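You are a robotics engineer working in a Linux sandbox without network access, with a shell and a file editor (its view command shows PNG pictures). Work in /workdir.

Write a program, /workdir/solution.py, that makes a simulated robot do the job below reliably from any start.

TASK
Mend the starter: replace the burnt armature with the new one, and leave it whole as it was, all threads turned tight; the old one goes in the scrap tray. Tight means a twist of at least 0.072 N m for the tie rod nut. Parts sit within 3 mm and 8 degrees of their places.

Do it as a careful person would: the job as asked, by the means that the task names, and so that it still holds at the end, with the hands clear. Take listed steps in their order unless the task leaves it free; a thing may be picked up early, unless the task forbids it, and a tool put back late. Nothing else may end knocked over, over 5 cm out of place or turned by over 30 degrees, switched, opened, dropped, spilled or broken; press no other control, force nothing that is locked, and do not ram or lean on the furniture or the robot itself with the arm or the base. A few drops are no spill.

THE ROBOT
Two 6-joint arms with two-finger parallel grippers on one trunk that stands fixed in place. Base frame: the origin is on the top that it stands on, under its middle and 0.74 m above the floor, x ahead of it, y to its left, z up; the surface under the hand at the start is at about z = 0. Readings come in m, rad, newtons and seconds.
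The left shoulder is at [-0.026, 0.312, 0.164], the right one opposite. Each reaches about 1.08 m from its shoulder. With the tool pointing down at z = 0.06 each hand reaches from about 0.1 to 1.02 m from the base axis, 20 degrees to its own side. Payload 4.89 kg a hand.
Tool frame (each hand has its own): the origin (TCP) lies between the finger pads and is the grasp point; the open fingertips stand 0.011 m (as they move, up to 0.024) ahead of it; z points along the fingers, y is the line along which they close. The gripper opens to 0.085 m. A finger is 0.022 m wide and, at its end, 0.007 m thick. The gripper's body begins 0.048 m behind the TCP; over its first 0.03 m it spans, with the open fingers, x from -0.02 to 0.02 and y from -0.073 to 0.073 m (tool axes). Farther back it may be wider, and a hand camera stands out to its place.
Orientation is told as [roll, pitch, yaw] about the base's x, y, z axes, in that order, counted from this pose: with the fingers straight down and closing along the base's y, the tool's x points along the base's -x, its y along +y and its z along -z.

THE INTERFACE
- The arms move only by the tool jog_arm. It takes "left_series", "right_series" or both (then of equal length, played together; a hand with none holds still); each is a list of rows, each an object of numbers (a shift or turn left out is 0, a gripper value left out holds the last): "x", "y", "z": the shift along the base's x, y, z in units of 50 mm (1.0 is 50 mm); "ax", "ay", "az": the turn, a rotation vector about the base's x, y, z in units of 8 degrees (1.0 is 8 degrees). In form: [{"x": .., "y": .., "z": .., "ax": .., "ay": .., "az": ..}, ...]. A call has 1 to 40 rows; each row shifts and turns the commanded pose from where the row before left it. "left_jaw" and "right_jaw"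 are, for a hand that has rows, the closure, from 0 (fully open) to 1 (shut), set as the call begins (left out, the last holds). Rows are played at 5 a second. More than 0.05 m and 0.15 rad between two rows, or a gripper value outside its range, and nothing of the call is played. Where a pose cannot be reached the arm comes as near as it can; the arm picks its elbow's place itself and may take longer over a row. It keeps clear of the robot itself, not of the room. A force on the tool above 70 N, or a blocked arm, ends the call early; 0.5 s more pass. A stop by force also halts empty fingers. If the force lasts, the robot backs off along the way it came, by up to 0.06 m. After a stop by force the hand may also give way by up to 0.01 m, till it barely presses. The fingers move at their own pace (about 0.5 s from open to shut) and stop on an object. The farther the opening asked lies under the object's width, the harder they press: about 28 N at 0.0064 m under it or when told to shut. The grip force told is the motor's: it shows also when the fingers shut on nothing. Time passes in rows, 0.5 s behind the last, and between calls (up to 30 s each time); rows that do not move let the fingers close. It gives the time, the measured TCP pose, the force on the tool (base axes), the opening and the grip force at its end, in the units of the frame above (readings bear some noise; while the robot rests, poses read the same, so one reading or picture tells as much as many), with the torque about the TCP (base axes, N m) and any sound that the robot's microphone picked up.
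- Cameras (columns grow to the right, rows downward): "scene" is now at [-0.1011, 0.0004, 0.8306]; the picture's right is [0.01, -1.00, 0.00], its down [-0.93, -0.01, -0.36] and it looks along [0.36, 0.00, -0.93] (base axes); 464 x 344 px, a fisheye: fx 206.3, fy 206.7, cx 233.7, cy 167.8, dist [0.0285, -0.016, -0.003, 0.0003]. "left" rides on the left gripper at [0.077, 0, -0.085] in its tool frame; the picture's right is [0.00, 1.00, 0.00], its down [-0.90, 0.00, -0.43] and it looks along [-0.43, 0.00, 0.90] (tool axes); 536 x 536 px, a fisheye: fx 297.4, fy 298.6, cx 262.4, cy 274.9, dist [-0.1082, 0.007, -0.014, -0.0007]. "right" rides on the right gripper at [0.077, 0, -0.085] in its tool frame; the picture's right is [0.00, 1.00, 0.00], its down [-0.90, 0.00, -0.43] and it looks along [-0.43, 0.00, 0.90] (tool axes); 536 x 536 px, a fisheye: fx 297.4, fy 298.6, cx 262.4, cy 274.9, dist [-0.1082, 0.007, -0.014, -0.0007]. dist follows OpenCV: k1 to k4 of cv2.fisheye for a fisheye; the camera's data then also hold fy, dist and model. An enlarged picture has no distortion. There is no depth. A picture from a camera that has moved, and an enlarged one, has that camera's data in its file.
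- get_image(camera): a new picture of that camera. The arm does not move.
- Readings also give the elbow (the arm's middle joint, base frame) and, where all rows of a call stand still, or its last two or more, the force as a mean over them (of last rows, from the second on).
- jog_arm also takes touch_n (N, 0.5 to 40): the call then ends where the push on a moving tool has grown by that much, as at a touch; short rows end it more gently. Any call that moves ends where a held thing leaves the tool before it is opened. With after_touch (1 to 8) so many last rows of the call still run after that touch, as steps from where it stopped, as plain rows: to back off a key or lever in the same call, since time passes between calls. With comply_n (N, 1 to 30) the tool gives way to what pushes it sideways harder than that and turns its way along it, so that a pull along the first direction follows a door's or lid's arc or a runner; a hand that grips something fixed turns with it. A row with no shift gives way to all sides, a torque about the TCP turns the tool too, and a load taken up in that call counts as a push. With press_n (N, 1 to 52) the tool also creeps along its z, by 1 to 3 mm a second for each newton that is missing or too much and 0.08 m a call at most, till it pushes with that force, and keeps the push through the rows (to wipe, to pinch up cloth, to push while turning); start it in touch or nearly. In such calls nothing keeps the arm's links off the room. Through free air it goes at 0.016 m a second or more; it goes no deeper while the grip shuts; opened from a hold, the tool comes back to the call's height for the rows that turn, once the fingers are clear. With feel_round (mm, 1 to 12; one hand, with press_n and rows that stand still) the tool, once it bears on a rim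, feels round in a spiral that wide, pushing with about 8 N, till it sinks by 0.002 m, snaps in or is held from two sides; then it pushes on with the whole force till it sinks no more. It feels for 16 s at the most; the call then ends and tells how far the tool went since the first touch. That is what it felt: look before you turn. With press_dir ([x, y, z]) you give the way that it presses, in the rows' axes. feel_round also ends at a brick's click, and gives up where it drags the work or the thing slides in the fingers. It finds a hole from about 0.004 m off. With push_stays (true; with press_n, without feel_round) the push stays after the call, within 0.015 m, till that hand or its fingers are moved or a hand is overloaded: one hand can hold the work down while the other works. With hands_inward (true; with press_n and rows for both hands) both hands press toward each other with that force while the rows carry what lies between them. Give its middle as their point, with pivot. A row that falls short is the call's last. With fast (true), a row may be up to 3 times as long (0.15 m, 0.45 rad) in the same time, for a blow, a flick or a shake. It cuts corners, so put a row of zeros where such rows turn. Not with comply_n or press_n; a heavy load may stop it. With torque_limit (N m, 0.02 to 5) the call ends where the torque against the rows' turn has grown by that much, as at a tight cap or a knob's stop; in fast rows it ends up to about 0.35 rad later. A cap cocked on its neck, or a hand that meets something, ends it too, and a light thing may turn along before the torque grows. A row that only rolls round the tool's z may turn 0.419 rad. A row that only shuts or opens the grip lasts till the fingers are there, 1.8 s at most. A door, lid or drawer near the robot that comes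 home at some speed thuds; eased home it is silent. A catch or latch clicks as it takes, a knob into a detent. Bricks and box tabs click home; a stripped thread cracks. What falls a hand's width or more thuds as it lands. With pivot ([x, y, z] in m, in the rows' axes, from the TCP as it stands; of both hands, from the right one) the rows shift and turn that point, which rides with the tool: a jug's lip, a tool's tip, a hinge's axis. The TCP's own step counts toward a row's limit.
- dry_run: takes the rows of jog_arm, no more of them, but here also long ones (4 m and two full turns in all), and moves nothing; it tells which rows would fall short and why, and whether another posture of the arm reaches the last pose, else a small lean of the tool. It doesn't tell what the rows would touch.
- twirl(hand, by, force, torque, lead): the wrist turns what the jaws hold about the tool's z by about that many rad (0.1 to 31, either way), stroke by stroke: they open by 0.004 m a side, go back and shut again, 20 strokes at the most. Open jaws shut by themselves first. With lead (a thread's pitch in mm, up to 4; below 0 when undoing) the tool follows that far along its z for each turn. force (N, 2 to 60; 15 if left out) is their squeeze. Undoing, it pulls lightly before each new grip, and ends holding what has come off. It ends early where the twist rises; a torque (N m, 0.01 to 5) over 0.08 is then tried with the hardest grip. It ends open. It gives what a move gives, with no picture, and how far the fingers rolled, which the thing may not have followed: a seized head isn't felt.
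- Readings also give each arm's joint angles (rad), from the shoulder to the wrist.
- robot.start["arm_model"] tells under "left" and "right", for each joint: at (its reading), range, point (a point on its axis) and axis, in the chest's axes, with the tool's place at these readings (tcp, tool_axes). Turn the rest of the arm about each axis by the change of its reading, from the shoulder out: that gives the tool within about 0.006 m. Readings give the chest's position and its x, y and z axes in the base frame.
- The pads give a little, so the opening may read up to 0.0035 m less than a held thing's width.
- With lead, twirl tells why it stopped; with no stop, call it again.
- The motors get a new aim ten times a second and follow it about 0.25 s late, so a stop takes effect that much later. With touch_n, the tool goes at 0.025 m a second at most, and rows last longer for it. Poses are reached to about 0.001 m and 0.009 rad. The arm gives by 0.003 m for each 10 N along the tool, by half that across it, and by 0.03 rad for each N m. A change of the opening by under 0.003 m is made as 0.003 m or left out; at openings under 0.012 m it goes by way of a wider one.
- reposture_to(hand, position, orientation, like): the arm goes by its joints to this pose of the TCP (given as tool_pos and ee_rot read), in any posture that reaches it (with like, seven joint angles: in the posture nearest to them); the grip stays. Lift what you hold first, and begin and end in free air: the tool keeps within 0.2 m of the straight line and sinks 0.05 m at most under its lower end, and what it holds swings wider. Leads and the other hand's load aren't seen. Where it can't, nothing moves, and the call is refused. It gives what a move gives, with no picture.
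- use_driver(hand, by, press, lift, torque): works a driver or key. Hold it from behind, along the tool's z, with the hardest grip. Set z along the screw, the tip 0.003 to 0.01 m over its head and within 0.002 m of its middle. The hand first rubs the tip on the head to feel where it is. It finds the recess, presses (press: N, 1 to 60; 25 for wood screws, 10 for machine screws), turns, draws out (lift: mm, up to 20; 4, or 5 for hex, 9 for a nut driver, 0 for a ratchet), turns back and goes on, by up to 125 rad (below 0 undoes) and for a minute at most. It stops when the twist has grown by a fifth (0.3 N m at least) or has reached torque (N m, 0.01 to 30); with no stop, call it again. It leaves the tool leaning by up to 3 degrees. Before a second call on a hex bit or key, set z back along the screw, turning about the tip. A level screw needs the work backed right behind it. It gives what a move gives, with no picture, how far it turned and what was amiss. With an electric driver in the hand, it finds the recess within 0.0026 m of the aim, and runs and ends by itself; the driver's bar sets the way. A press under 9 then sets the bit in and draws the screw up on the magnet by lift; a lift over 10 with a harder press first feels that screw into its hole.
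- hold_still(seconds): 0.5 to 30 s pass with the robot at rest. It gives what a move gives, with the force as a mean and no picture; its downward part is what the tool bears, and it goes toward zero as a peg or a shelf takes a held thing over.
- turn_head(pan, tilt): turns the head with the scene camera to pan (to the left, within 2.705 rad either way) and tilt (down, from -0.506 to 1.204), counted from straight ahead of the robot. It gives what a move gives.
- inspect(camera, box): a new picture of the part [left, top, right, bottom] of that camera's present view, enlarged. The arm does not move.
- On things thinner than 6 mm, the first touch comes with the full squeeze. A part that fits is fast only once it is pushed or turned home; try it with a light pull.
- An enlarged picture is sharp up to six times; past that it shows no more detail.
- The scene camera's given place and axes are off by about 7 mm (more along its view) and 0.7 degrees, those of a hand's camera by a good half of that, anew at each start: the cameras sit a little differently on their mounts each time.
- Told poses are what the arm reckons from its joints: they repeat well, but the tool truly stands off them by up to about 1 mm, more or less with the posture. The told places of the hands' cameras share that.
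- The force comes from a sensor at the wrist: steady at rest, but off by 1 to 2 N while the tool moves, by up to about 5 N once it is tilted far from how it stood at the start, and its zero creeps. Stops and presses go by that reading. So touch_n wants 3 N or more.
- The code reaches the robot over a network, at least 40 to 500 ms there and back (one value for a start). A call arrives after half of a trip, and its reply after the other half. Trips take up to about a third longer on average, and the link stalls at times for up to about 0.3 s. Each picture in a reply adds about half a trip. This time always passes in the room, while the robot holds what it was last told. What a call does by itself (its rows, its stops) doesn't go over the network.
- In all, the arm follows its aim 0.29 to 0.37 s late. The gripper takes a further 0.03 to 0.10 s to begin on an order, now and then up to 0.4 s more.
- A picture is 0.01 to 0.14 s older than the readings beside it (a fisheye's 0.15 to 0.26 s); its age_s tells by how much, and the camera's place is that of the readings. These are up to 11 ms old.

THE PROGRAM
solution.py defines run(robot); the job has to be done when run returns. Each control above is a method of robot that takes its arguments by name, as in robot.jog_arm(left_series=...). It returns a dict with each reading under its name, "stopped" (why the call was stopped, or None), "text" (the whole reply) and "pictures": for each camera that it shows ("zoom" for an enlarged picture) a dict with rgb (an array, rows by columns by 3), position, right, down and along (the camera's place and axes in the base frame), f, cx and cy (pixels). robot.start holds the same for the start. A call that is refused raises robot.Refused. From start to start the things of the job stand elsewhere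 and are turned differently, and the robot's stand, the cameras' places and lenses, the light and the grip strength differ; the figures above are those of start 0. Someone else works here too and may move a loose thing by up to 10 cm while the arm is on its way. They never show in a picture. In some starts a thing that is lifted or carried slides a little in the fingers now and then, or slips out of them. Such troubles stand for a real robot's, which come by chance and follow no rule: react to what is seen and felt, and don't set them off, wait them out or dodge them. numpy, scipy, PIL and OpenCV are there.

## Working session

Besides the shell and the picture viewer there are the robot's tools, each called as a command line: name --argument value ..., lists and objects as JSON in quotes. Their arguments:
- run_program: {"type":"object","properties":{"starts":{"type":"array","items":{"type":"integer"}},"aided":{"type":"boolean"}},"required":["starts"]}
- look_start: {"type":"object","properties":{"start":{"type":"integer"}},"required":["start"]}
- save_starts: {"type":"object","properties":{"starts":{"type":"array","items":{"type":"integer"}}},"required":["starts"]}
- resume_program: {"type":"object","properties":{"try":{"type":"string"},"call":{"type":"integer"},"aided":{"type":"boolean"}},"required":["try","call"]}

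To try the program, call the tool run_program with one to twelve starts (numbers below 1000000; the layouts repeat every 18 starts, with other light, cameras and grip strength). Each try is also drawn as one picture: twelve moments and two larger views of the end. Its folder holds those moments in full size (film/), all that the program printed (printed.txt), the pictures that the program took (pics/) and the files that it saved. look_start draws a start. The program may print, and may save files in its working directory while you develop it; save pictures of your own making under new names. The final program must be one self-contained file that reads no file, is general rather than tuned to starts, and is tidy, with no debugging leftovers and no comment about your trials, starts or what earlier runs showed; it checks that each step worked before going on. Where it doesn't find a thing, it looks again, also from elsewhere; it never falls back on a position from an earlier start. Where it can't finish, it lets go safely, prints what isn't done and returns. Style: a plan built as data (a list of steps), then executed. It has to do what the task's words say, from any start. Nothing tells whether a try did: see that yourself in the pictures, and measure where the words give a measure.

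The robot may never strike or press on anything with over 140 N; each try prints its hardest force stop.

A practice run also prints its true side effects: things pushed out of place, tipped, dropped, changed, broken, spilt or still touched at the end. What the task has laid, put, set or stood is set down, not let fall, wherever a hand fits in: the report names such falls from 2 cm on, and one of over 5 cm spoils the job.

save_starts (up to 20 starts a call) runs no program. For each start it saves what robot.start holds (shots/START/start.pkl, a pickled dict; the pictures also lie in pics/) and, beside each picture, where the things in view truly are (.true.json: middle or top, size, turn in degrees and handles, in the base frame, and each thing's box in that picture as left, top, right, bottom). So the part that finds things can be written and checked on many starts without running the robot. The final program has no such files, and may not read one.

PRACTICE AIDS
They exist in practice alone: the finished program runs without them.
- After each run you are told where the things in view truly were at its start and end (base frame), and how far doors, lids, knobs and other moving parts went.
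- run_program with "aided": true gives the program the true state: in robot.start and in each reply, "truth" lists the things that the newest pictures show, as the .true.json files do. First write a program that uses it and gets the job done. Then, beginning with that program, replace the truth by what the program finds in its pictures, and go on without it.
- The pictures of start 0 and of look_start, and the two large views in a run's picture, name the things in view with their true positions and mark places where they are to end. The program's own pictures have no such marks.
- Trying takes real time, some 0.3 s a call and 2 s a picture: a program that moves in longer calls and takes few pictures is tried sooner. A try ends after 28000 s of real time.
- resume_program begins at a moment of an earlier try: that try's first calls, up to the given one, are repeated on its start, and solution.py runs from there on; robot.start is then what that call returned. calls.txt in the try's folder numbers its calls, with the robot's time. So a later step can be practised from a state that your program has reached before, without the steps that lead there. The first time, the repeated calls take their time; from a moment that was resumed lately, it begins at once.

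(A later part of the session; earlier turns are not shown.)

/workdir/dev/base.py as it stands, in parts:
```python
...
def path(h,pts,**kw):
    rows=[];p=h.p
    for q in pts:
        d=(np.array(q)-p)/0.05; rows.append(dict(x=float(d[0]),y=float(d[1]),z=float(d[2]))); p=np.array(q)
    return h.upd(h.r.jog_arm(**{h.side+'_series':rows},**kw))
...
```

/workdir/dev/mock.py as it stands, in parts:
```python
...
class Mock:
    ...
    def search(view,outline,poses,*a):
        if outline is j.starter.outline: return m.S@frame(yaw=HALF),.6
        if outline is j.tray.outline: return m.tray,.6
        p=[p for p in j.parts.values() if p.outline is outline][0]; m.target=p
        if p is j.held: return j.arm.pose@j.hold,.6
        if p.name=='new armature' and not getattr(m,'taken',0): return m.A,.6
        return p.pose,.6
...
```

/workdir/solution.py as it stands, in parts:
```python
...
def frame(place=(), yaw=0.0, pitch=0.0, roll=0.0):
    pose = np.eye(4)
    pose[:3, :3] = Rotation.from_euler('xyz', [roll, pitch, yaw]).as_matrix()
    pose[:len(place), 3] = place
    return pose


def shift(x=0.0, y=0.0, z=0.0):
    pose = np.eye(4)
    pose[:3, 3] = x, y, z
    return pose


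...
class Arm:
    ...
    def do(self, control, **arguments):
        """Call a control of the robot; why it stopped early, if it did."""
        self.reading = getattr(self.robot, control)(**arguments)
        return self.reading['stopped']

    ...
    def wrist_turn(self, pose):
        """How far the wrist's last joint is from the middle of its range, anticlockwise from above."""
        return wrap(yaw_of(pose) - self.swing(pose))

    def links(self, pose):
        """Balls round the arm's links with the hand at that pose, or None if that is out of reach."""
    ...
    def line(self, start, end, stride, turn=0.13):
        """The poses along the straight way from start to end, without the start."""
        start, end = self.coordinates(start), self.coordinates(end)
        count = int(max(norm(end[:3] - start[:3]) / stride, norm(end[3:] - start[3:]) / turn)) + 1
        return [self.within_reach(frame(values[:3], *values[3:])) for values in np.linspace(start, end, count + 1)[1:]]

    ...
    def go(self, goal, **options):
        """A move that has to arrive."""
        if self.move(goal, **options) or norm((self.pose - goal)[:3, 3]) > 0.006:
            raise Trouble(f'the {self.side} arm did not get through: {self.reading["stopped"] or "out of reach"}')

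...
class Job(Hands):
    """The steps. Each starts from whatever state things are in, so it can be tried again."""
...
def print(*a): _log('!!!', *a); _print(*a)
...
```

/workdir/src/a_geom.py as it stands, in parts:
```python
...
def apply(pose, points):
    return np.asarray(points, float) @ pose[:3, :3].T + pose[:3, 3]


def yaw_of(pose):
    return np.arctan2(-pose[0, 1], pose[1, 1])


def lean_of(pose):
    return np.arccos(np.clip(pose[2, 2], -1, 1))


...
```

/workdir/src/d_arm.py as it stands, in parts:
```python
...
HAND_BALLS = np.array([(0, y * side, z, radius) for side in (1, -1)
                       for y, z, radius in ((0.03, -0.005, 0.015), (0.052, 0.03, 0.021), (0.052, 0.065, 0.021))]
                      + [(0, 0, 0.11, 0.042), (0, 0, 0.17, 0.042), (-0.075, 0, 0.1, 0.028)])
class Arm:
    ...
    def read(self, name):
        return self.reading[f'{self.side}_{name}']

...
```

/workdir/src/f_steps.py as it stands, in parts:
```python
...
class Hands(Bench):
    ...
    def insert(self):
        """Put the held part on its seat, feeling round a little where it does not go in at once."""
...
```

```bash
cd /workdir && cat src/[a-y]_*.py > solution.py && cat >> solution.py <<'EOF'

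def run(robot):
    import time
    job = Job(robot)
    for arm in job.arms:
        for stop in arm.way_to_rest: arm.go(stop)
    left, right = job.arms
    def dry(arm, goals, stride=0.04, turn=.13, show=True):
        poses, rows = [arm.pose], []
        for g in goals: poses += arm.line(poses[-1], g, stride, turn)
        for b, a in zip(poses, poses[1:]):
            t = Rotation.from_matrix(a[:3, :3] @ b[:3, :3].T).as_rotvec()
            rows.append(dict(zip(('x', 'y', 'z', 'ax', 'ay', 'az'), np.r_[(a - b)[:3, 3] / 0.05, t / np.radians(8)].tolist())))
        t0 = time.time()
        try: r = robot.dry_run(**{arm.side + '_series': rows})
        except robot.Refused as e: print('REFUSED', e); return
        print(len(rows), 'rows', round(time.time() - t0, 2), {k: v for k, v in r.items() if k != 'pictures'})
    dry(left, [frame((.3, -.2, .2))], .1, .5)
    dry(left, [frame((.3, -.2, .2)), frame((.145, -.286, .2), 1.57), frame((.145, -.286, .03), 1.57)], .1, .5)
    dry(left, [frame((.3, -.2, .2)), frame((.145, -.286, .2), 1.57), frame((.145, -.286, .03), 1.57)], 1, 1.5)
    dry(left, [frame((.3, -.2, .2)), frame((.145, -.286, .2), 1.57), frame((.145, -.286, .03), 1.57), frame((.3, -.2, .2))], 1, 1.5)
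    print(left.do('hold_still', seconds=.5), left.reading['time'])
    right.go(right.way_to_rest[0])
    dry(right, [frame((.3, -.4, .19)), frame((.3, -.38, .19), 2.0), frame((.2, -.33, .19), 2.2)], .1, .5)
    dry(right, [frame((.3, -.4, .19)), frame((.3, -.38, .19), 2.0), frame((.2, -.33, .19), 2.2), frame((.25, -.1, .19), 2.2)], 1, 1.5)
    print(left.do('hold_still', seconds=.5), left.reading['time'])
EOF
grep -n "jog_arm" runs/012_start11/log.txt | sed -n '1,3p' | cut -c1-300; sed -n 255,275p runs/012_start11/log.txt | cut -c1-330; sed -n 505,520p runs/012_start11/log.txt | cut -c1-330
```

```text
2:#1 t2 survey jog_arm series=5 [349.5 149.7 400.3 y-0.0 l0.3] F[0.1, -0.6, -0.9] Mz0.01 w0.0853 g0.0 TEXT left joints allow a turn about the tool's z of: [3.316, -2.618]
4:#2 t5 survey jog_arm series=10 [329.5 -330.4 649.1 y0.1 l0.3] F[-0.4, -0.2, -0.3] Mz-0.01 w0.0853 g0.2 TEXT right joints allow a turn about the tool's z of: [3.142, -2.793]
5:#3 t8 survey jog_arm series=8 [129.9 -120.2 690.3 y51.4 l0.3] F[-0.9, -0.4, 0.2] Mz0.0 w0.0853 g0.1 TEXT right joints allow a turn about the tool's z of: [2.967, -2.967]
#168 t0 picture<check_hold<set_aside<remove inspect camera=left,box=[118, 184, 393, 459]
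   search end cover r4 [144.7 -205.2 162.2 y90.1 l0.2] score 0.66 cpu 0.1
   refine end cover [144.4 -205.3 162.6 y89.7 l0.1] hold [0.7 0.6 -27.5 y0.3 l0.1] 
#169 t644 travel<set_aside<remove jog_arm series=3 [144.0 -286.6 185.3 y89.9 l0.1] F[0.0, 0.1, -1.1] Mz-0.01 w0.058 g21.2 TEXT left joints allow a turn about the tool's z of: [5.76, -0.175]
   TRUE end cover [0.144, -0.285] y-89.0 l0 z0.157
#170 t646 travel<set_aside<remove jog_arm series=5 [144.9 -286.6 47.5 y89.9 l0.3] F[0.0, 0.5, -0.1] Mz-0.02 w0.058 g20.3 TEXT left joints allow a turn about the tool's z of: [0.0, -0.175]
   TRUE end cover [0.145, -0.286] y-89.0 l0 z0.02
#171 t647 line_up<lower<set_aside<remove jog_arm series=1 [144.9 -286.5 47.4 y89.9 l0.1] F[0.1, 0.2, -0.4] Mz-0.01 w0.058 g20.4 TEXT left joints allow a turn about the tool's z of: [0.0, -0.175]
   TRUE end cover [0.145, -0.285] y-89.0 l0 z0.02
#172 t648 line_up<lower<set_aside<remove jog_arm series=1 [144.9 -286.5 47.4 y89.9 l0.1] F[0.0, 0.2, -0.1] Mz-0.01 w0.058 g20.9 TEXT left joints allow a turn about the tool's z of: [0.0, -0.175]
#173 t650 line_up<lower<set_aside<remove jog_arm series=1 [144.9 -286.5 47.4 y89.9 l0.1] F[0.0, 0.0, -0.2] Mz-0.01 w0.058 g21.2 TEXT left joints allow a turn about the tool's z of: [0.0, -0.175]
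#174 t651 line_up<lower<set_aside<remove jog_arm series=1 [144.9 -286.5 47.4 y89.9 l0.1] F[0.1, 0.1, -0.1] Mz-0.02 w0.058 g20.4 TEXT left joints allow a turn about the tool's z of: [0.0, -0.175]
#175 t652 line_up<lower<set_aside<remove jog_arm series=1 [144.9 -286.5 47.4 y89.9 l0.1] F[0.2, 0.1, -0.1] Mz-0.02 w0.058 g20.8 TEXT left joints allow a turn about the tool's z of: [0.0, -0.175]
#176 t658 lower<set_aside<remove jog_arm series=24,ouch_n=5.0 [145.3 -286.6 46.3 y89.9 l0.1] F[0.0, 0.1, -0.7] Mz-0.01 w0.058 g20.6 TEXT left joints allow a turn about the tool's z of: [0.0, -0.175]
   TRUE end cover [0.145, -0.285] y-89.0 l0 z0.018
!!! remove: something is under the end cover
#177 t660 recover hold_still econds=1 [145.3 -286.6 46.3 y89.9 l0.1] F[0.0, 0.1, -0.6] Mz-0.01 w0.058 g20.3
#178 t664 recover jog_arm series=14 [144.5 -286.2 184.6 y89.9 l0.1] F[0.3, -0.6, -1.2] Mz-0.03 w0.058 g20.5 TEXT left joints allow a turn about the tool's z of: [5.76, -0.175]
   TRUE end cover [0.145, -0.285] y-89.0 l0 z0.156
#179 t666 travel<look<bare_spot<set_aside jog_arm series=3 [144.2 -206.2 190.8 y89.9 l0.2] F[0.5, 0.0, -1.1] Mz-0.03 w0.058 g20.7 TEXT left joints allow a turn about the tool's z of: [5.76, -0.175]
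   TRUE end cover [0.144, -0.205] y-89.0 l0 z0.163
   TRUE brush plate [0.372, -0.308] y-90.0 l0 z0.156
#332 t975 picture<check_hold<take<fit hold_still econds=0.5 [372.2 -307.2 183.2 y-89.6 l0.2] F[-0.1, -0.4, -0.6] Mz-0.02 w0.0556 g20.9
   TRUE brush plate [0.372, -0.308] y-90.0 l0 z0.155
#333 t0 picture<check_hold<take<fit inspect camera=left,box=[166, 237, 344, 415]
   search brush plate r4 [371.3 -309.5 154.8 y90.2 l2.9] score 0.78 cpu 0.1
   refine brush plate [371.6 -309.5 154.7 y90.4 l2.4] hold [2.3 -0.7 -28.5 y-180.0 l2.4] 
#334 t978 travel<look<find<insert jog_arm series=6 [253.2 -434.5 187.5 y-90.3 l9.7] F[-0.3, -0.2, 0.6] Mz-0.01 w0.0024 g1.7 STOP stopped in row 6 (left hand): the held thing left the tool; the commanded pose is now the measured one TEXT left joints allow a turn about the tool's z of: [2.618, -3.316]
   TRUE brush plate [0.258, -0.424] y-70.0 l69 z0.048
!!! fit: the left arm did not get through: stopped in row 6 (left hand): the held thing left the tool; the commanded pose is now the measured one
#335 t980 recover hold_still econds=1 [253.1 -434.4 187.2 y-90.2 l9.7] F[0.1, -0.2, 0.2] Mz-0.03 w0.0 g16.7
#336 t982 jaws<recover jog_arm series=3,ft_jaw=0.882 [253.1 -434.4 187.1 y-90.2 l9.7] F[0.1, 0.1, 0.5] Mz-0.04 w0.0099 g0.0 TEXT left joints allow a turn about the tool's z of: [2.618, -3.316]
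#337 t983 recover jog_arm series=1 [253.1 -434.4 187.2 y-90.2 l9.7] F[0.1, -0.3, 0.4] Mz-0.03 w0.0099 g0.1 TEXT left joints allow a turn about the tool's z of: [2.618, -3.316]
#338 t986 travel<look<find<sight jog_arm series=13 [197.8 -438.6 187.1 y-152.5 l3.0] F[0.1, -0.3, 0.6] Mz-0.02 w0.0099 g0.1 TEXT left hand out of reach, approached as far as the arm can: row 10 (row 10: the arm would meet the robot's body; short by 0.006 m and 0.122 rad) | left joints allow a turn about the tool's z of: [1.571, 
!!! fit: the left arm did not get through: out of reach
#339 t988 recover hold_still econds=1 [197.0 -439.1 187.0 y-152.4 l3.0] F[-0.4, 0.2, 0.3] Mz0.0 w0.0099 g0.1
#340 t990 jaws<recover jog_arm series=3,ft_jaw=0.766 [197.0 -439.1 187.0 y-152.4 l3.0] F[-0.4, 0.4, 0.4] Mz0.0 w0.02 g0.1 TEXT left joints allow a turn about the tool's z of: [1.571, -4.363]
```

run_program --starts '[0]' --aided true

```text
start 0: the program ran to its end; ended at 14 s after 12 calls; force stops 0; side effects: none; picture: runs/013_start0/film.png
truly, at the start (base frame, m): new armature middle [0.255, -0.289, 0.054], turned 7.0 degrees; brush plate middle [0.355, -0.235, 0.099], turned -90.0 degrees; end cover middle [0.355, -0.235, 0.118], turned -90.0 degrees; tie rod nut middle [0.355, -0.196, 0.134], turned -90.0 degrees; tie rod nut middle [0.355, -0.274, 0.134], turned -90.0 degrees; scrap top [0.384, -0.428, 0.004], turned -91.0 degrees; scrap tray middle [0.384, -0.428, 0.02], turned -91.0 degrees; starter case middle [0.355, -0.235, 0.071], turned -90.0 degrees; armature stand middle [0.44, -0.04, 0.015], turned -90.0 degrees; thrust collar middle [0.46, 0.115, 0.022], turned -90.0 degrees; black gear middle [0.377, 0.135, 0.019], turned -90.0 degrees; shaft nut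 middle [0.28, 0.145, 0.018], turned -90.0 degrees; thrust collar middle [0.46, 0.177, 0.022], turned -90.0 degrees; small splined gear middle [0.37, 0.23, 0.019], turned -90.0 degrees; starter motor leaflet middle [0.646, -0.264, 0.133], turned -94.0 degrees; bronze bush middle [0.455, 0.238, 0.02], turned -90.0 degrees
truly, at the end (base frame, m): new armature middle [0.255, -0.289, 0.054], turned 7.0 degrees; brush plate middle [0.355, -0.235, 0.099], turned -90.0 degrees; end cover middle [0.355, -0.235, 0.118], turned -90.0 degrees; tie rod nut middle [0.355, -0.196, 0.134], turned -90.0 degrees; tie rod nut middle [0.355, -0.274, 0.134], turned -90.0 degrees; scrap top [0.384, -0.428, 0.004], turned -91.0 degrees; black gear middle [0.377, 0.135, 0.019], turned -90.0 degrees; shaft nut middle [0.28, 0.145, 0.018], turned -90.0 degrees; small splined gear middle [0.37, 0.23, 0.019], turned -90.0 degrees; thrust collar middle [0.46, 0.177, 0.022], turned -90.0 degrees; thrust collar middle [0.46, 0.115, 0.022], turned -90.0 degrees; seal sleeve middle [0.28, 0.225, 0.017], turned -90.0 degrees; bronze bush middle [0.455, 0.238, 0.02], turned -90.0 degrees; gearbox mainshaft middle [0.365, 0.35, 0.104], turned -90.0 degrees; armature stand middle [0.44, -0.04, 0.015], turned -90.0 degrees
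03]}]}
5 rows 0.72 {'stopped': None, 'text': "right hand would fall short: row 4 (row 4: the arm would meet the robot's body; short by 0.022 m and 0.035 rad; another posture of the arm reaches the last pose)", 'right hand would fall short': "row 4 (row 4: the arm would meet the robot's body; short by 0.022 m and 0.035 rad; another posture of the arm reaches the last pose)", 'truth': [{'name': 'new armature', 'centre': [0.255, -0.289, 0.054], 'size': [0.04, 0.04, 0.108], 'yaw': 7.0, 'tilt': 0, 'foot_top_z': [0.0, 0.108]}, {'name': 'brush plate', 'centre': [0.355, -0.235, 0.099], 'size': [0.057, 0.056, 0.012], 'yaw': -90.0, 'tilt': 0, 'foot_top_z': [0.093, 0.105]}, {'name': 'end cover', 'centre': [0.355, -0.235, 0.118], 'size': [0.097, 0.058, 0.027], 'yaw': -90.0, 'tilt': 0, 'foot_top_z': [0.105, 0.132]}, {'name': 'tie rod nut', 'centre': [0.355, -0.196, 0.134], 'size': [0.015, 0.015, 0.012], 'yaw': -90.0, 'tilt': 0, 'foot_top_z': [0.128, 0.14]}, {'name': 'tie rod nut', 'centre': [0.355, -0.274, 0.134], 'size': [0.015, 0.015, 0.012], 'yaw': -90.0, 'tilt': 0, 'foot_top_z': [0.128, 0.14]}, {'name': 'scrap', 'top': [0.384, -0.428, 0.004], 'size': [0.148, 0.118], 'yaw': -91.0}, {'name': 'black gear', 'centre': [0.377, 0.135, 0.019], 'size': [0.052, 0.05, 0.014], 'yaw': -90.0, 'tilt': 0, 'foot_top_z': [0.012, 0.026]}, {'name': 'shaft nut', 'centre': [0.28, 0.145, 0.018], 'size': [0.025, 0.022, 0.011], 'yaw': -90.0, 'tilt': 0, 'foot_top_z': [0.012, 0.023]}, {'name': 'small splined gear', 'centre': [0.37, 0.23, 0.019], 'size': [0.038, 0.038, 0.014], 'yaw': -90.0, 'tilt': 0, 'foot_top_z': [0.012, 0.026]}, {'name': 'thrust collar', 'centre': [0.46, 0.177, 0.022], 'size': [0.032, 0.032, 0.006], 'yaw': -90.0, 'tilt': 0, 'foot_top_z': [0.019, 0.025]}, {'name': 'thrust collar', 'centre':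 [0.46, 0.115, 0.022], 'size': [0.032, 0.032, 0.006], 'yaw': -90.0, 'tilt': 0, 'foot_top_z': [0.019, 0.025]}, {'name': 'seal sleeve', 'centre': [0.28, 0.225, 0.017], 'size': [0.023, 0.023, 0.01], 'yaw': -90.0, 'tilt': 0, 'foot_top_z': [0.012, 0.022]}, {'name': 'bronze bush', 'centre': [0.455, 0.238, 0.02], 'size': [0.026, 0.026, 0.015], 'yaw': -90.0, 'tilt': 0, 'foot_top_z': [0.012, 0.027]}, {'name': 'gearbox mainshaft', 'centre': [0.365, 0.35, 0.104], 'size': [0.104, 0.104, 0.184], 'yaw': -90.0, 'tilt': 0, 'foot_top_z': [0.012, 0.196]}, {'name': 'armature stand', 'centre': [0.44, -0.04, 0.015], 'size': [0.128, 0.062, 0.03], 'yaw': -90.0, 'tilt': 0, 'foot_top_z': [0.0, 0.03]}]}
None 13.7
```

```bash
cd /workdir && sed "s/, 'truth'.*//" runs/013_start0/printed.txt | cut -c1-700; cat runs/013_start0/calls.txt | cut -c1-120
```

```text
5 rows 0.77 {'stopped': None, 'text': 'every row is in reach', 'every row is in reach': ''
11 rows 0.43 {'stopped': None, 'text': 'every row is in reach', 'every row is in reach': ''
4 rows 0.43 {'stopped': None, 'text': 'every row is in reach', 'every row is in reach': ''
6 rows 0.48 {'stopped': None, 'text': 'every row is in reach', 'every row is in reach': ''
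None 9.4
12 rows 0.39 {'stopped': None, 'text': "right hand would fall short: row 12 (row 12: the arm would meet the robot's body; short by 0.022 m and 0.035 rad; no clear posture reaches the last pose from here; it does with the tool turned by [-0.209, -0.157, 0.0] rad about the base axes)", 'right hand would fall short': "row 12 (row 12: the arm would meet the robot's body; short by 0.022 m and 0.035 rad; no clear posture reaches the last pose from here; it does with the tool turned by [-0.209, -0.157, 0.0] rad about the base axes)"
5 rows 0.72 {'stopped': None, 'text': "right hand would fall short: row 4 (row 4: the arm would meet the robot's body; short by 0.022 m and 0.035 rad; another posture of the arm reaches the last pose)", 'right hand would fall short': "row 4 (row 4: the arm would meet the robot's body; short by 0.022 m and 0.035 rad; another posture of the arm reaches the last pose)"
None 13.7
1 1.8 s jog_arm
2 4.5 s jog_arm
3 7.1 s jog_arm
4 7.3 s dry_run
5 7.6 s dry_run
6 7.8 s dry_run
7 8.1 s dry_run
8 9.4 s hold_still
9 11.9 s jog_arm
10 12.2 s dry_run
11 12.4 s dry_run
12 13.7 s hold_still
```

```bash
cd /workdir && cat src/[a-y]_*.py > solution.py && cat >> solution.py <<'EOF'

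def run(robot):
    import pickle, time
    job = Job(robot)
    for arm in job.arms:
        for stop in arm.way_to_rest: arm.go(stop)
    seed = int(abs(robot.start['left_tool_pos'][0]) * 1e4 + abs(robot.start['pictures']['scene']['position'][0]) * 1e5)
    rng = np.random.default_rng(seed)
    out = []
    for arm in job.arms:
        for stop in arm.way_to_rest[-2::-1]: arm.go(stop)
        if arm.side == 'left': arm.go(shift(.35, -.2, .4))
        else: arm.go(shift(.36, -.33, .4))
        n = 0
        while n < 500:
            lean = rng.choice([0, 0, rng.uniform(-.6, .6)])
            g = frame((rng.uniform(.1, .33), rng.uniform(-.65, .02), rng.choice([.025, .11, .16, .19, .27])), rng.uniform(-np.pi, np.pi), lean)
            if arm.links(g) is None or abs(arm.wrist_turn(g)) > 2.85: continue
            top = shift(z=.33 - g[2, 3]) @ g
            poses, rows = [arm.pose], []
            poses += arm.line(poses[-1], top, .1, .6); k = len(poses) - 1
            poses += arm.line(poses[-1], g, .1, .6)
            for b, a in zip(poses, poses[1:]):
                t = Rotation.from_matrix(a[:3, :3] @ b[:3, :3].T).as_rotvec()
                rows.append(dict(zip(('x', 'y', 'z', 'ax', 'ay', 'az'), np.r_[(a - b)[:3, 3] / 0.05, t / np.radians(8)].tolist())))
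            r = robot.dry_run(**{arm.side + '_series': rows})
            out.append((arm.side, poses, r['text'])); n += 1
        pickle.dump(out, open('dry.pkl', 'wb'))
        for stop in arm.way_to_rest: arm.go(stop)
EOF
```

```text
(no output)
```

run_program --starts '[0,11]' --aided true

```text
start 0: the program ran to its end; ended at 275 s after 1009 calls; force stops 0; side effects: none; picture: runs/014_start0/film.png
truly, at the start (base frame, m): new armature middle [0.255, -0.289, 0.054], turned 7.0 degrees; brush plate middle [0.355, -0.235, 0.099], turned -90.0 degrees; end cover middle [0.355, -0.235, 0.118], turned -90.0 degrees; tie rod nut middle [0.355, -0.196, 0.134], turned -90.0 degrees; tie rod nut middle [0.355, -0.274, 0.134], turned -90.0 degrees; scrap top [0.384, -0.428, 0.004], turned -91.0 degrees; scrap tray middle [0.384, -0.428, 0.02], turned -91.0 degrees; starter case middle [0.355, -0.235, 0.071], turned -90.0 degrees; armature stand middle [0.44, -0.04, 0.015], turned -90.0 degrees; thrust collar middle [0.46, 0.115, 0.022], turned -90.0 degrees; black gear middle [0.377, 0.135, 0.019], turned -90.0 degrees; shaft nut middle [0.28, 0.145, 0.018], turned -90.0 degrees; thrust collar middle [0.46, 0.177, 0.022], turned -90.0 degrees; small splined gear middle [0.37, 0.23, 0.019], turned -90.0 degrees; starter motor leaflet middle [0.646, -0.264, 0.133], turned -94.0 degrees; bronze bush middle [0.455, 0.238, 0.02], turned -90.0 degrees
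truly, at the end (base frame, m): new armature middle [0.255, -0.289, 0.054], turned 7.0 degrees; brush plate middle [0.355, -0.235, 0.099], turned -90.0 degrees; end cover middle [0.355, -0.235, 0.118], turned -90.0 degrees; tie rod nut middle [0.355, -0.196, 0.134], turned -90.0 degrees; tie rod nut middle [0.355, -0.274, 0.134], turned -90.0 degrees; scrap top [0.384, -0.428, 0.004], turned -91.0 degrees; black gear middle [0.377, 0.135, 0.019], turned -90.0 degrees; shaft nut middle [0.28, 0.145, 0.018], turned -90.0 degrees; small splined gear middle [0.37, 0.23, 0.019], turned -90.0 degrees; thrust collar middle [0.46, 0.177, 0.022], turned -90.0 degrees; thrust collar middle [0.46, 0.115, 0.022], turned -90.0 degrees; seal sleeve middle [0.28, 0.225, 0.017], turned -90.0 degrees; bronze bush middle [0.455, 0.238, 0.02], turned -90.0 degrees; gearbox mainshaft middle [0.365, 0.35, 0.104], turned -90.0 degrees; armature stand middle [0.44, -0.04, 0.015], turned -90.0 degrees

start 11: the program ran to its end; ended at 454 s after 1009 calls; force stops 0; side effects: none; picture: runs/014_start11/film.png
truly, at the start (base frame, m): new armature middle [0.173, -0.151, 0.054], turned -172.0 degrees; brush plate middle [0.255, -0.385, 0.099], turned -90.0 degrees; end cover middle [0.255, -0.385, 0.118], turned -90.0 degrees; tie rod nut middle [0.255, -0.346, 0.134], turned -90.0 degrees; tie rod nut middle [0.255, -0.424, 0.134], turned -90.0 degrees; scrap top [0.294, -0.564, 0.004], turned -75.0 degrees; scrap tray middle [0.294, -0.564, 0.02], turned -75.0 degrees; starter case middle [0.255, -0.385, 0.071], turned -90.0 degrees; thrust collar middle [0.36, -0.035, 0.022], turned -90.0 degrees; starter motor leaflet middle [0.544, -0.383, 0.133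], turned -86.0 degrees; thrust collar middle [0.36, 0.027, 0.022], turned -90.0 degrees; black gear middle [0.277, -0.015, 0.019], turned -90.0 degrees; bronze bush middle [0.355, 0.088, 0.02], turned -90.0 degrees; small splined gear middle [0.27, 0.08, 0.019], turned -90.0 degrees; armature stand middle [0.34, -0.19, 0.015], turned -90.0 degrees; mainshaft leaflet middle [0.559, 0.2, 0.133], turned -90.0 degrees
truly, at the end (base frame, m): new armature middle [0.173, -0.151, 0.054], turned -172.0 degrees; brush plate middle [0.255, -0.385, 0.099], turned -90.0 degrees; end cover middle [0.255, -0.385, 0.118], turned -90.0 degrees; tie rod nut middle [0.255, -0.346, 0.134], turned -90.0 degrees; tie rod nut middle [0.255, -0.424, 0.134], turned -90.0 degrees; scrap top [0.294, -0.564, 0.004], turned -75.0 degrees; gearbox mainshaft middle [0.265, 0.2, 0.104], turned -90.0 degrees; mainshaft leaflet middle [0.559, 0.2, 0.133], turned -90.0 degrees; bronze bush middle [0.355, 0.088, 0.02], turned -90.0 degrees; small splined gear middle [0.27, 0.08, 0.019], turned -90.0 degrees; thrust collar middle [0.36, 0.027, 0.022], turned -90.0 degrees; double sliding gear middle [0.27, 0.32, 0.029], turned -90.0 degrees; thrust collar middle [0.36, -0.035, 0.022], turned -90.0 degrees; black gear middle [0.277, -0.015, 0.019], turned -90.0 degrees; seal sleeve middle [0.18, 0.075, 0.017], turned -90.0 degrees; shaft nut middle [0.18, -0.005, 0.018], turned -90.0 degrees
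```

```bash
cd /workdir && cat > dev/dry.py <<'EOF'
import sys,pickle,re; sys.path.insert(0,'/workdir/dev')
from load import *
D=[d for r in ('014_start0','014_start11') for d in pickle.load(open(f'/workdir/runs/{r}/dry.pkl','rb'))]
class R: start=pickle.load(open('/workdir/shots/0/start.pkl','rb'))
J=Job(R); A={a.side:a for a in J.arms}
EOF
cat > /tmp/t.py <<'EOF'
exec(open('/workdir/dev/dry.py').read())
from collections import Counter
print(Counter((s,re.sub(r'[-\d.]+','#',t)[:110]) for s,p,t in D).most_common(20))
sh=np.array([[float(x) for x in re.search(r'short by ([\d.]+) m and ([\d.]+)',t).groups()] for s,p,t in D if 'short by' in t])
print(np.sort(sh[sh[:,1]<.03][:,0])[:20]*1e3, np.sort(sh[sh[:,0]<.003][:,1])[:20])
print([t[:200] for s,p,t in D if 'short by' in t][:5])
EOF
python3 /tmp/t.py
```

```text
[(('right', 'every row is in reach'), 911), (('left', 'every row is in reach'), 854), (('right', "right hand would fall short: row # (row #: the arm would meet the robot's body; short by # m and # rad; no cle"), 52), (('left', 'left hand would fall short: row #, #, # (row #: the arm would meet the other arm; short by # m and # rad; no c'), 31), (('left', 'left hand would fall short: row # (row #: the arm would meet the other arm; short by # m and # rad; no clear p'), 30), (('right', "right hand would fall short: row #, # (row #: the arm would meet the robot's body; short by # m and # rad; no "), 22), (('left', 'left hand would fall short: row #, #, #, # (row #: the arm would meet the other arm; short by # m and # rad; n'), 20), (('left', 'left hand would fall short: row #, # (row #: the arm would meet the other arm; short by # m and # rad; no clea'), 18), (('left', 'left hand would fall short: row #, #, #, #, # (row #: the arm would meet the other arm; short by #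 m and # rad'), 17), (('left', "left hand would fall short: row # (row #: the arm would meet the robot's body; short by # m and # rad; no clea"), 12), (('right', "right hand would fall short: row #, #, # (row #: the arm would meet the robot's body; short by # m and # rad; "), 9), (('left', 'left hand would fall short: row # (row #: the arm would meet the other arm; short by # m and # rad; another po'), 7), (('left', 'left hand would fall short: row #, # (row #: the arm would meet the other arm; short by # m and # rad; another'), 4), (('left', "left hand would fall short: row #, # (row #: the arm would meet the robot's body; short by # m and # rad; no c"), 3), (('left', 'left hand would fall short: row #, #, #, #, #, # (row #: the arm would meet the other arm; short by # m and # '), 2), (('left', "left hand would fall short: row #, #, # (row #: the arm would meet the robot's body; short by # m and # rad; n"), 2), (('right', "right hand would fall short: row #, #, #, # (row #: the arm would meet the robot's body; short by # m and # ra"), 2), (('right', "right hand would fall short: row #, #, #, #, #, # (row #: the arm would meet the robot's body; short by # m an"), 2), (('right', 'right hand would fall short: row #, # (row #: the arm would meet the other arm; short by # m and # rad; no cle'), 1), (('right', "right hand would fall short: row #, # (row #: the arm would meet the robot's body; short by # m and # rad; ano"), 1)]
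[ 4.  4.  4.  4.  5.  5.  6.  6.  6.  6.  6.  6.  7.  7.  7.  9.  9.  9.  9. 10.] []
['left hand would fall short: row 8 (row 8: the arm would meet the other arm; short by 0.006 m and 0.0 rad; no clear posture reaches the last pose from here; it does with the tool turned by [-0.192, -0.', 'left hand would fall short: row 6 (row 6: the arm would meet the other arm; short by 0.022 m and 0.0 rad; no clear posture reaches the last pose from here)', 'left hand would fall short: row 4, 5, 6, 7 (row 4: the arm would meet the other arm; short by 0.049 m and 0.314 rad; no clear posture reaches the last pose from here)', 'left hand would fall short: row 5, 6 (row 5: the arm would meet the other arm; short by 0.02 m and 0.192 rad; another posture of the arm reaches the last pose)', 'left hand would fall short: row 5 (row 5: the arm would meet the other arm; short by 0.086 m and 0.0 rad; no clear posture reaches the last pose from here)']
```

```bash
cd /workdir && cat > /tmp/t.py <<'EOF'
exec(open('/workdir/dev/dry.py').read())
def dist(a,b): return np.min(norm(a[:,None,:3]-b[:,:3],axis=-1)-a[:,3:]-b[:,3])
def feats(arm,p):
    other=[a for a in J.arms if a is not arm][0]
    L=arm.links(p)
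    if L is None: return None
    hand=np.c_[apply(p,HAND_BALLS[:,:3]),HAND_BALLS[:,3]]
    col=np.array([(.06,-.42,z,.06) for z in np.arange(0,.18,.02)])
    trunk=np.array([(-.05,0,z,.05) for z in np.arange(0,.8,.03)])
    O=other.links(other.way_to_rest[-1]).reshape(-1,4)
    oh=np.c_[apply(other.way_to_rest[-1],HAND_BALLS[:,:3]),HAND_BALLS[:,3]]
    return dict(h_col=dist(hand,col),h_own0=dist(hand,L[0]),h_own1=dist(hand,L[1]),h_own3=dist(hand,L[3]),h_oth=dist(hand,O),l_oth=dist(L.reshape(-1,4),O),l_oh=dist(L.reshape(-1,4),oh),l_tr=dist(L.reshape(-1,4),trunk),w_own=dist(L[4:].reshape(-1,4),L[:2].reshape(-1,4)))
rows=[]
for s,poses,t in D:
    m=re.search(r'\(row (\d+): (.*?); short by ([\d.]+) m and ([\d.]+)',t)
    k=int(m.group(1)) if m else len(poses)-1
    f=feats(A[s],poses[k])
    if f is None: continue
    rows.append((s,m.group(2)[-12:] if m else 'ok',f,poses[k],float(m.group(3)) if m else 0,float(m.group(4)) if m else 0))
keys=list(rows[0][2])
for s in('left','right'):
    ok=[r for r in rows if r[0]==s and r[1]=='ok']
    print(s,len(ok),{k:np.round(1e3*np.percentile([r[2][k] for r in ok],[0,1])).tolist() for k in keys})
print(keys)
for s in('left','right'):
    bad=[r for r in rows if r[0]==s and r[1]!='ok' and r[4]<.025 and r[5]<.1]
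    for r in bad[:45]: print(s,r[1],(r[3][:3,3]*1e3).round(),round(np.degrees(yaw_of(r[3]))),round(np.degrees(lean_of(r[3]))),r[4],r[5],[round(1e3*r[2][k]) for k in keys])
pickle.dump(rows,open('/tmp/rows.pkl','wb'))
EOF
python3 /tmp/t.py
```

```text
left 854 {'h_col': [18.0, 29.0], 'h_own0': [221.0, 273.0], 'h_own1': [237.0, 279.0], 'h_own3': [43.0, 68.0], 'h_oth': [14.0, 29.0], 'l_oth': [36.0, 59.0], 'l_oh': [97.0, 113.0], 'l_tr': [-59.0, -14.0], 'w_own': [148.0, 185.0]}
right 911 {'h_col': [37.0, 58.0], 'h_own0': [13.0, 25.0], 'h_own1': [21.0, 37.0], 'h_own3': [44.0, 61.0], 'h_oth': [110.0, 180.0], 'l_oth': [102.0, 143.0], 'l_oh': [22.0, 56.0], 'l_tr': [-43.0, -22.0], 'w_own': [45.0, 51.0]}
['h_col', 'h_own0', 'h_own1', 'h_own3', 'h_oth', 'l_oth', 'l_oh', 'l_tr', 'w_own']
left he other arm [ 125. -300.  110.] -138 0 0.006 0.0 [47, 582, 421, 95, 44, 84, 229, 34, 297]
left he other arm [ 123. -390.  190.] 12 9 0.022 0.0 [-2, 664, 408, 103, -3, 93, 198, -8, 297]
left he other arm [ 100. -322.  330.] 36 0 0.009 0.017 [115, 629, 384, 95, 20, 11, 71, 41, 297]
left robot's body [ 219. -386.   25.] -40 0 0.01 0.0 [43, 658, 414, 95, 49, 86, 242, -6, 297]
left he other arm [ 102. -325.  330.] -10 0 0.012 0.0 [106, 633, 384, 95, 10, 9, 72, 38, 297]
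left he other arm [ 139. -378.  330.] 65 0 0.02 0.07 [107, 701, 370, 95, 33, -2, 104, -20, 297]
left he other arm [ 168. -318.  110.] 143 25 0.022 0.0 [21, 627, 392, 105, 24, 149, 230, 8, 297]
left he other arm [ 143. -366.  330.] -37 3 0.004 0.017 [105, 682, 330, 96, 42, 11, 103, -15, 297]
left he other arm [ 178. -456.  178.] -125 26 0.011 0.0 [13, 711, 420, 113, 12, 165, 226, 8, 297]
left he other arm [ 110. -291.  183.] 175 0 0.011 0.0 [23, 572, 417, 95, 21, 75, 190, 61, 297]
left he other arm [ 228. -329.  353.] 5 22 0.006 0.017 [188, 665, 390, 75, 64, 21, 87, 23, 297]
left he other arm [ 219. -312.  330.] 25 28 0.018 0.07 [150, 645, 363, 69, 65, 0, 101, 3, 297]
left he other arm [ 201. -416.  110.] 26 0 0.009 0.0 [6, 705, 412, 95, 4, 125, 246, -17, 297]
left he other arm [ 187. -326.  330.] 56 15 0.007 0.035 [149, 661, 325, 85, 59, 12, 104, -20, 297]
left robot's body [ 160. -482.  257.] 76 15 0.018 0.0 [53, 785, 407, 102, 51, 53, 201, -28, 297]
left he other arm [ 119. -290.  183.] -22 0 0.009 0.0 [24, 578, 417, 95, 20, 83, 192, 60, 297]
left he other arm [ 118. -274.  160.] -35 0 0.004 0.0 [31, 544, 417, 95, 21, 87, 207, 67, 297]
left he other arm [ 215. -364.  342.] -162 13 0.007 0.087 [168, 690, 341, 83, 58, 17, 112, -21, 297]
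left he other arm [ 130. -396.  330.] -160 5 0.009 0.087 [108, 696, 341, 100, 32, 3, 117, -29, 297]
left he other arm [ 121. -333.  330.] 25 1 0.016 0.017 [115, 639, 375, 94, 30, 10, 78, 26, 297]
left he other arm [ 247. -421.  348.] -20 23 0.016 0.035 [178, 745, 387, 77, 57, 8, 132, -23, 297]
left he other arm [ 180. -423.  183.] -72 16 0.02 0.0 [5, 659, 416, 95, 3, 101, 220, 1, 297]
left robot's body [ 251. -458.  110.] 19 0 0.012 0.0 [57, 756, 388, 95, 55, 145, 313, 5, 297]
left he other arm [ 105. -292.  183.] -58 0 0.006 0.0 [33, 552, 397, 95, 12, 70, 189, 61, 297]
left he other arm [ 104. -324.  330.] 8 0 0.01 0.0 [109, 628, 380, 95, 6, 10, 73, 38, 297]
left he other arm [ 150. -331.  178.] -20 16 0.013 0.0 [18, 621, 380, 105, 16, 146, 209, 13, 297]
left he other arm [ 108. -455.  254.] 20 30 0.006 0.0 [21, 719, 381, 119, 18, 101, 212, -9, 297]
left he other arm [ 154. -385.  330.] -30 0 0.007 0.017 [108, 704, 334, 95, 40, 7, 115, -26, 297]
left he other arm [ 125. -432.  330.] 67 10 0.017 0.07 [94, 746, 391, 100, 25, -7, 125, -31, 297]
left he other arm [ 103. -362.  257.] 168 20 0.005 0.0 [28, 645, 364, 110, 24, 71, 160, -5, 297]
left he other arm [ 151. -305.  160.] -23 14 0.023 0.0 [18, 583, 422, 85, 17, 64, 213, 57, 297]
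left he other arm [ 189. -339.  110.] 25 0 0.021 0.0 [5, 625, 419, 95, 3, 130, 227, 11, 297]
left he other arm [ 155. -385.  330.] 71 0 0.007 0.035 [108, 713, 364, 95, 41, 8, 115, -26, 297]
left he other arm [ 187. -335.  110.] -41 0 0.021 0.0 [22, 602, 410, 95, 23, 130, 228, 13, 297]
left he other arm [ 160. -365.  190.] 72 26 0.018 0.0 [23, 629, 421, 109, 22, 159, 240, 55, 297]
left he other arm [ 136. -352.  330.] 37 0 0.01 0.017 [120, 661, 371, 95, 43, 11, 90, 7, 297]
left he other arm [ 154. -382.  330.] -132 0 0.005 0.035 [114, 696, 353, 95, 41, 8, 113, -23, 297]
left he other arm [ 153. -310.  110.] 170 0 0.024 0.0 [21, 596, 421, 95, 22, 107, 233, 27, 297]
left he other arm [ 189. -398.  160.] -106 0 0.019 0.0 [11, 673, 387, 95, 9, 117, 226, -12, 297]
left he other arm [ 155. -384.  330.] -155 0 0.004 0.052 [120, 691, 343, 95, 41, 8, 114, -24, 297]
left he other arm [ 106. -293.  330.] 169 11 0.008 0.087 [121, 606, 406, 86, 49, 15, 71, 85, 297]
left robot's body [ 192. -430.  178.] 61 0 0.006 0.0 [19, 733, 401, 95, 17, 110, 234, -24, 297]
left he other arm [ 114. -393.  260.] -96 23 0.009 0.0 [27, 627, 423, 102, 24, 75, 176, 50, 297]
left robot's body [ 280. -433.  330.] -11 30 0.006 0.017 [156, 768, 397, 70, 80, 15, 165, -32, 297]
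left he other arm [ 192. -371.  160.] -65 0 0.007 0.0 [13, 635, 381, 95, 12, 125, 220, 1, 297]
right robot's body [ 239. -312.  110.] 0 0 0.018 0.0 [70, 10, 20, 95, 506, 426, 366, 160, 87]
right robot's body [ 209. -296.  160.] 61 0 0.023 0.0 [74, 16, 27, 95, 475, 422, 353, 174, 126]
right robot's body [ 120. -503.  260.] 64 26 0.012 0.0 [47, 17, 15, 88, 698, 296, 192, 285, 212]
right robot's body [ 218. -394.  330.] -22 0 0.016 0.035 [146, 103, 114, 95, 490, 264, 334, -48, 244]
right robot's body [ 235. -428.  330.] 61 0 0.015 0.087 [147, 108, 118, 95, 519, 267, 295, -50, 244]
right robot's body [ 113. -403.  245.] -157 32 0.015 0.0 [25, 4, 38, 73, 510, 364, 393, 86, 192]
right robot's body [ 111. -375.  260.] -82 30 0.013 0.0 [30, 24, 77, 68, 469, 413, 370, 172, 190]
right robot's body [ 180. -280.  190.] -130 0 0.004 0.0 [113, 25, 39, 95, 454, 418, 348, 172, 148]
right robot's body [ 250. -377.  160.] 90 0 0.007 0.0 [67, 20, 34, 95, 533, 338, 398, 54, 126]
right robot's body [ 221. -316.  160.] 111 0 0.011 0.0 [63, 16, 31, 95, 489, 428, 369, 152, 125]
right robot's body [ 110. -236.  183.] 130 0 0.021 0.0 [79, 17, 27, 95, 423, 409, 345, 175, 143]
right robot's body [ 169. -266.  110.] 166 0 0.012 0.0 [61, 32, 52, 95, 442, 420, 348, 168, 81]
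right robot's body [ 153. -586.  183.] -168 0 0.005 0.0 [71, 21, 35, 95, 728, 260, 142, 108, 143]
right robot's body [ 195. -385.  183.] -166 24 0.021 0.0 [66, 22, 35, 83, 521, 403, 387, 102, 166]
right robot's body [ 191. -260.  110.] 32 0 0.012 0.0 [59, 12, 27, 95, 437, 420, 333, 167, 87]
right robot's body [ 225. -467.  330.] 74 0 0.004 0.017 [142, 109, 121, 95, 559, 264, 213, -27, 244]
right robot's body [ 178. -442.  190.] 170 31 0.02 0.0 [49, 10, 31, 80, 598, 342, 329, 16, 173]
```

```bash
cd /workdir && grep -v "^   " runs/012_start8/log.txt | grep -B1 "line_up" | sed -e 's/ F\[.*//; s/jog_arm series=/n/' | sed -n 1,90p | cut -c1-120
```

```text
#34 t0 picture<sight<unscrew<take inspect camera=left,box=[224, 243, 323, 342]
#35 t62 line_up<straddle<unscrew<take n1 [355.6 -246.1 190.5 y30.1 l0.2]
#36 t65 straddle<unscrew<take<remove n12,ouch_n=5 [355.6 -245.9 154.2 y29.6 l0.5]
#37 t66 line_up<straddle<unscrew<take n1 [354.7 -245.4 154.2 y29.6 l0.2]
#38 t67 line_up<straddle<unscrew<take n1 [355.7 -246.0 155.4 y30.1 l0.2]
#39 t68 line_up<straddle<unscrew<take n1 [355.7 -245.9 154.2 y30.1 l0.2]
#40 t69 line_up<straddle<unscrew<take n1 [355.6 -245.8 154.6 y29.6 l0.3]
#41 t70 line_up<straddle<unscrew<take n1 [355.0 -245.5 155.1 y30.1 l0.2]
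--
#49 t0 picture<sight<unscrew<take inspect camera=left,box=[222, 242, 320, 340]
#50 t153 line_up<straddle<unscrew<take n2 [355.4 -245.4 190.8 y44.3 l0.3]
#51 t157 straddle<unscrew<take<remove n12,ouch_n=5 [355.7 -245.6 156.6 y44.2 l0.2]
#52 t158 line_up<straddle<unscrew<take n1 [355.8 -245.4 155.7 y44.2 l0.2]
#53 t159 line_up<straddle<unscrew<take n1 [354.7 -244.7 156.6 y44.7 l0.2]
#54 t160 line_up<straddle<unscrew<take n1 [355.6 -245.3 155.6 y44.7 l0.6]
--
#62 t0 picture<sight<unscrew<take inspect camera=left,box=[223, 241, 322, 340]
#63 t242 line_up<straddle<unscrew<take n1 [355.7 -245.4 194.7 y33.6 l0.1]
#64 t243 line_up<straddle<unscrew<take n1 [354.0 -245.6 194.5 y34.1 l0.1]
#65 t244 line_up<straddle<unscrew<take n1 [355.7 -245.3 194.5 y34.1 l0.1]
#66 t245 line_up<straddle<unscrew<take n1 [355.8 -245.6 195.3 y33.6 l0.1]
#67 t246 line_up<straddle<unscrew<take n1 [354.3 -245.9 194.6 y34.1 l0.4]
--
#92 t0 picture<sight<unscrew<take inspect camera=left,box=[225, 242, 324, 341]
#93 t319 line_up<straddle<unscrew<take n1 [355.2 -323.5 190.6 y30.2 l0.3]
#94 t322 straddle<unscrew<take<remove n12,ouch_n=5 [355.5 -323.3 153.8 y30.2 l0.2]
#95 t323 line_up<straddle<unscrew<take n1 [354.9 -324.2 155.0 y30.7 l0.1]
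#96 t324 line_up<straddle<unscrew<take n1 [353.9 -323.9 154.9 y30.7 l0.1]
#97 t325 line_up<straddle<unscrew<take n1 [355.5 -323.3 155.0 y30.2 l0.3]
#98 t326 line_up<straddle<unscrew<take n1 [355.5 -323.2 155.0 y30.7 l0.2]
#99 t327 line_up<straddle<unscrew<take n1 [354.0 -323.6 153.6 y30.2 l0.2]
--
#107 t0 picture<sight<unscrew<take inspect camera=left,box=[223, 240, 322, 339]
#108 t410 line_up<straddle<unscrew<take n1 [355.1 -323.7 191.5 y29.6 l0.4]
--
#117 t0 picture<sight<unscrew<take inspect camera=left,box=[225, 242, 324, 341]
#118 t496 line_up<straddle<unscrew<take n1 [354.1 -324.0 194.4 y28.8 l0.4]
#119 t497 line_up<straddle<unscrew<take n1 [354.6 -323.2 194.4 y28.8 l0.4]
#120 t498 line_up<straddle<unscrew<take n1 [354.8 -324.5 195.0 y29.3 l0.2]
#121 t499 line_up<straddle<unscrew<take n1 [355.5 -323.8 194.0 y28.8 l0.2]
#122 t500 line_up<straddle<unscrew<take n1 [353.8 -323.8 195.2 y29.3 l0.3]
#123 t504 straddle<unscrew<take<remove n12,ouch_n=5 [355.5 -323.2 158.9 y28.8 l0.3]
#124 t505 line_up<straddle<unscrew<take n1 [354.7 -324.2 159.2 y28.8 l0.3]
--
#139 t556 travel<set_aside<remove n5 [240.1 -261.4 53.4 y88.7 l11.2]
#140 t558 line_up<lower<set_aside<remove n1 [239.3 -262.2 53.5 y88.7 l11.3]
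#141 t559 line_up<lower<set_aside<remove n1 [240.1 -261.4 53.5 y88.7 l11.3]
#142 t560 line_up<lower<set_aside<remove n1 [239.4 -262.2 54.4 y88.2 l11.3]
#143 t561 line_up<lower<set_aside<remove n1 [239.9 -261.3 54.2 y88.8 l10.8]
--
#154 t582 travel<sight<take<remove n1 [354.9 -283.8 168.9 y89.7 l0.3]
#155 t584 line_up<straddle<take<remove n1 [355.1 -285.4 168.8 y89.7 l0.3]
#156 t585 line_up<straddle<take<remove n1 [354.5 -284.7 167.6 y89.7 l0.3]
#157 t586 line_up<straddle<take<remove n1 [355.5 -284.7 168.9 y89.2 l0.5]
#158 t587 line_up<straddle<take<remove n1 [354.2 -284.9 169.1 y89.7 l0.3]
#159 t588 line_up<straddle<take<remove n1 [355.9 -284.5 167.3 y89.7 l0.2]
#160 t591 straddle<take<remove n12,ouch_n=5 [354.3 -284.2 134.3 y89.7 l0.3]
#161 t592 line_up<straddle<take<remove n1 [354.9 -284.9 133.5 y89.7 l0.4]
--
#183 t631 travel<sight<take<remove n1 [354.9 -285.2 153.1 y89.3 l0.1]
#184 t632 line_up<straddle<take<remove n1 [355.6 -284.2 153.5 y89.8 l0.2]
#185 t634 line_up<straddle<take<remove n1 [354.8 -285.0 153.5 y89.8 l0.2]
#186 t635 line_up<straddle<take<remove n1 [354.9 -285.1 153.8 y89.3 l0.5]
#187 t638 straddle<take<remove n12,ouch_n=5 [355.6 -285.4 118.5 y89.7 l0.1]
#188 t639 line_up<straddle<take<remove n1 [354.7 -284.8 119.0 y89.7 l0.2]
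#189 t640 line_up<straddle<take<remove n1 [355.7 -285.3 118.5 y89.7 l0.4]
#190 t641 line_up<straddle<take<remove n1 [354.8 -284.7 119.0 y89.2 l0.2]
#191 t642 line_up<straddle<take<remove n1 [354.8 -284.9 117.6 y89.7 l0.2]
#192 t643 line_up<straddle<take<remove n1 [356.3 -284.6 118.8 y89.7 l0.2]
--
#214 t682 travel<sight<take<scrap n1 [355.7 -285.3 158.7 y89.8 l0.2]
#215 t684 line_up<straddle<take<scrap n1 [355.1 -284.7 158.6 y89.8 l0.2]
#216 t685 line_up<straddle<take<scrap n1 [355.2 -284.8 158.6 y89.8 l0.2]
#217 t688 straddle<take<scrap n12,ouch_n=5 [355.4 -285.5 123.2 y89.8 l0.4]
#218 t689 line_up<straddle<take<scrap n1 [354.5 -284.9 123.8 y89.3 l0.2]
#219 t690 line_up<straddle<take<scrap n1 [355.2 -285.6 123.6 y89.8 l0.1]
#220 t691 line_up<straddle<take<scrap n1 [355.9 -284.6 123.8 y89.8 l0.4]
#221 t692 line_up<straddle<take<scrap n1 [354.5 -285.0 124.0 y89.8 l0.2]
#222 t693 line_up<straddle<take<scrap n1 [355.1 -285.5 122.6 y89.8 l0.2]
--
#257 t0 picture<sight<take<fit inspect camera=left,box=[121, 197, 418, 494]
#258 t782 line_up<straddle<take<fit n1 [296.8 -143.1 71.2 y-3.3 l0.4]
#259 t783 line_up<straddle<take<fit n1 [296.7 -143.1 71.3 y-3.3 l0.3]
--
#271 t0 picture<check_hold<insert<fit inspect camera=left,box=[190, 255, 363, 428]
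#272 t815 line_up<insert<fit n1 [352.0 -280.7 267.4 y-90.4 l18.4]
--
#281 t0 picture<check_hold<insert<fit inspect camera=left,box=[184, 250, 364, 430]
#282 t832 line_up<insert<fit n2 [356.3 -280.9 266.5 y-90.1 l10.0]
#283 t833 line_up<insert<fit n1 [356.6 -283.4 267.9 y-90.5 l9.8]
```

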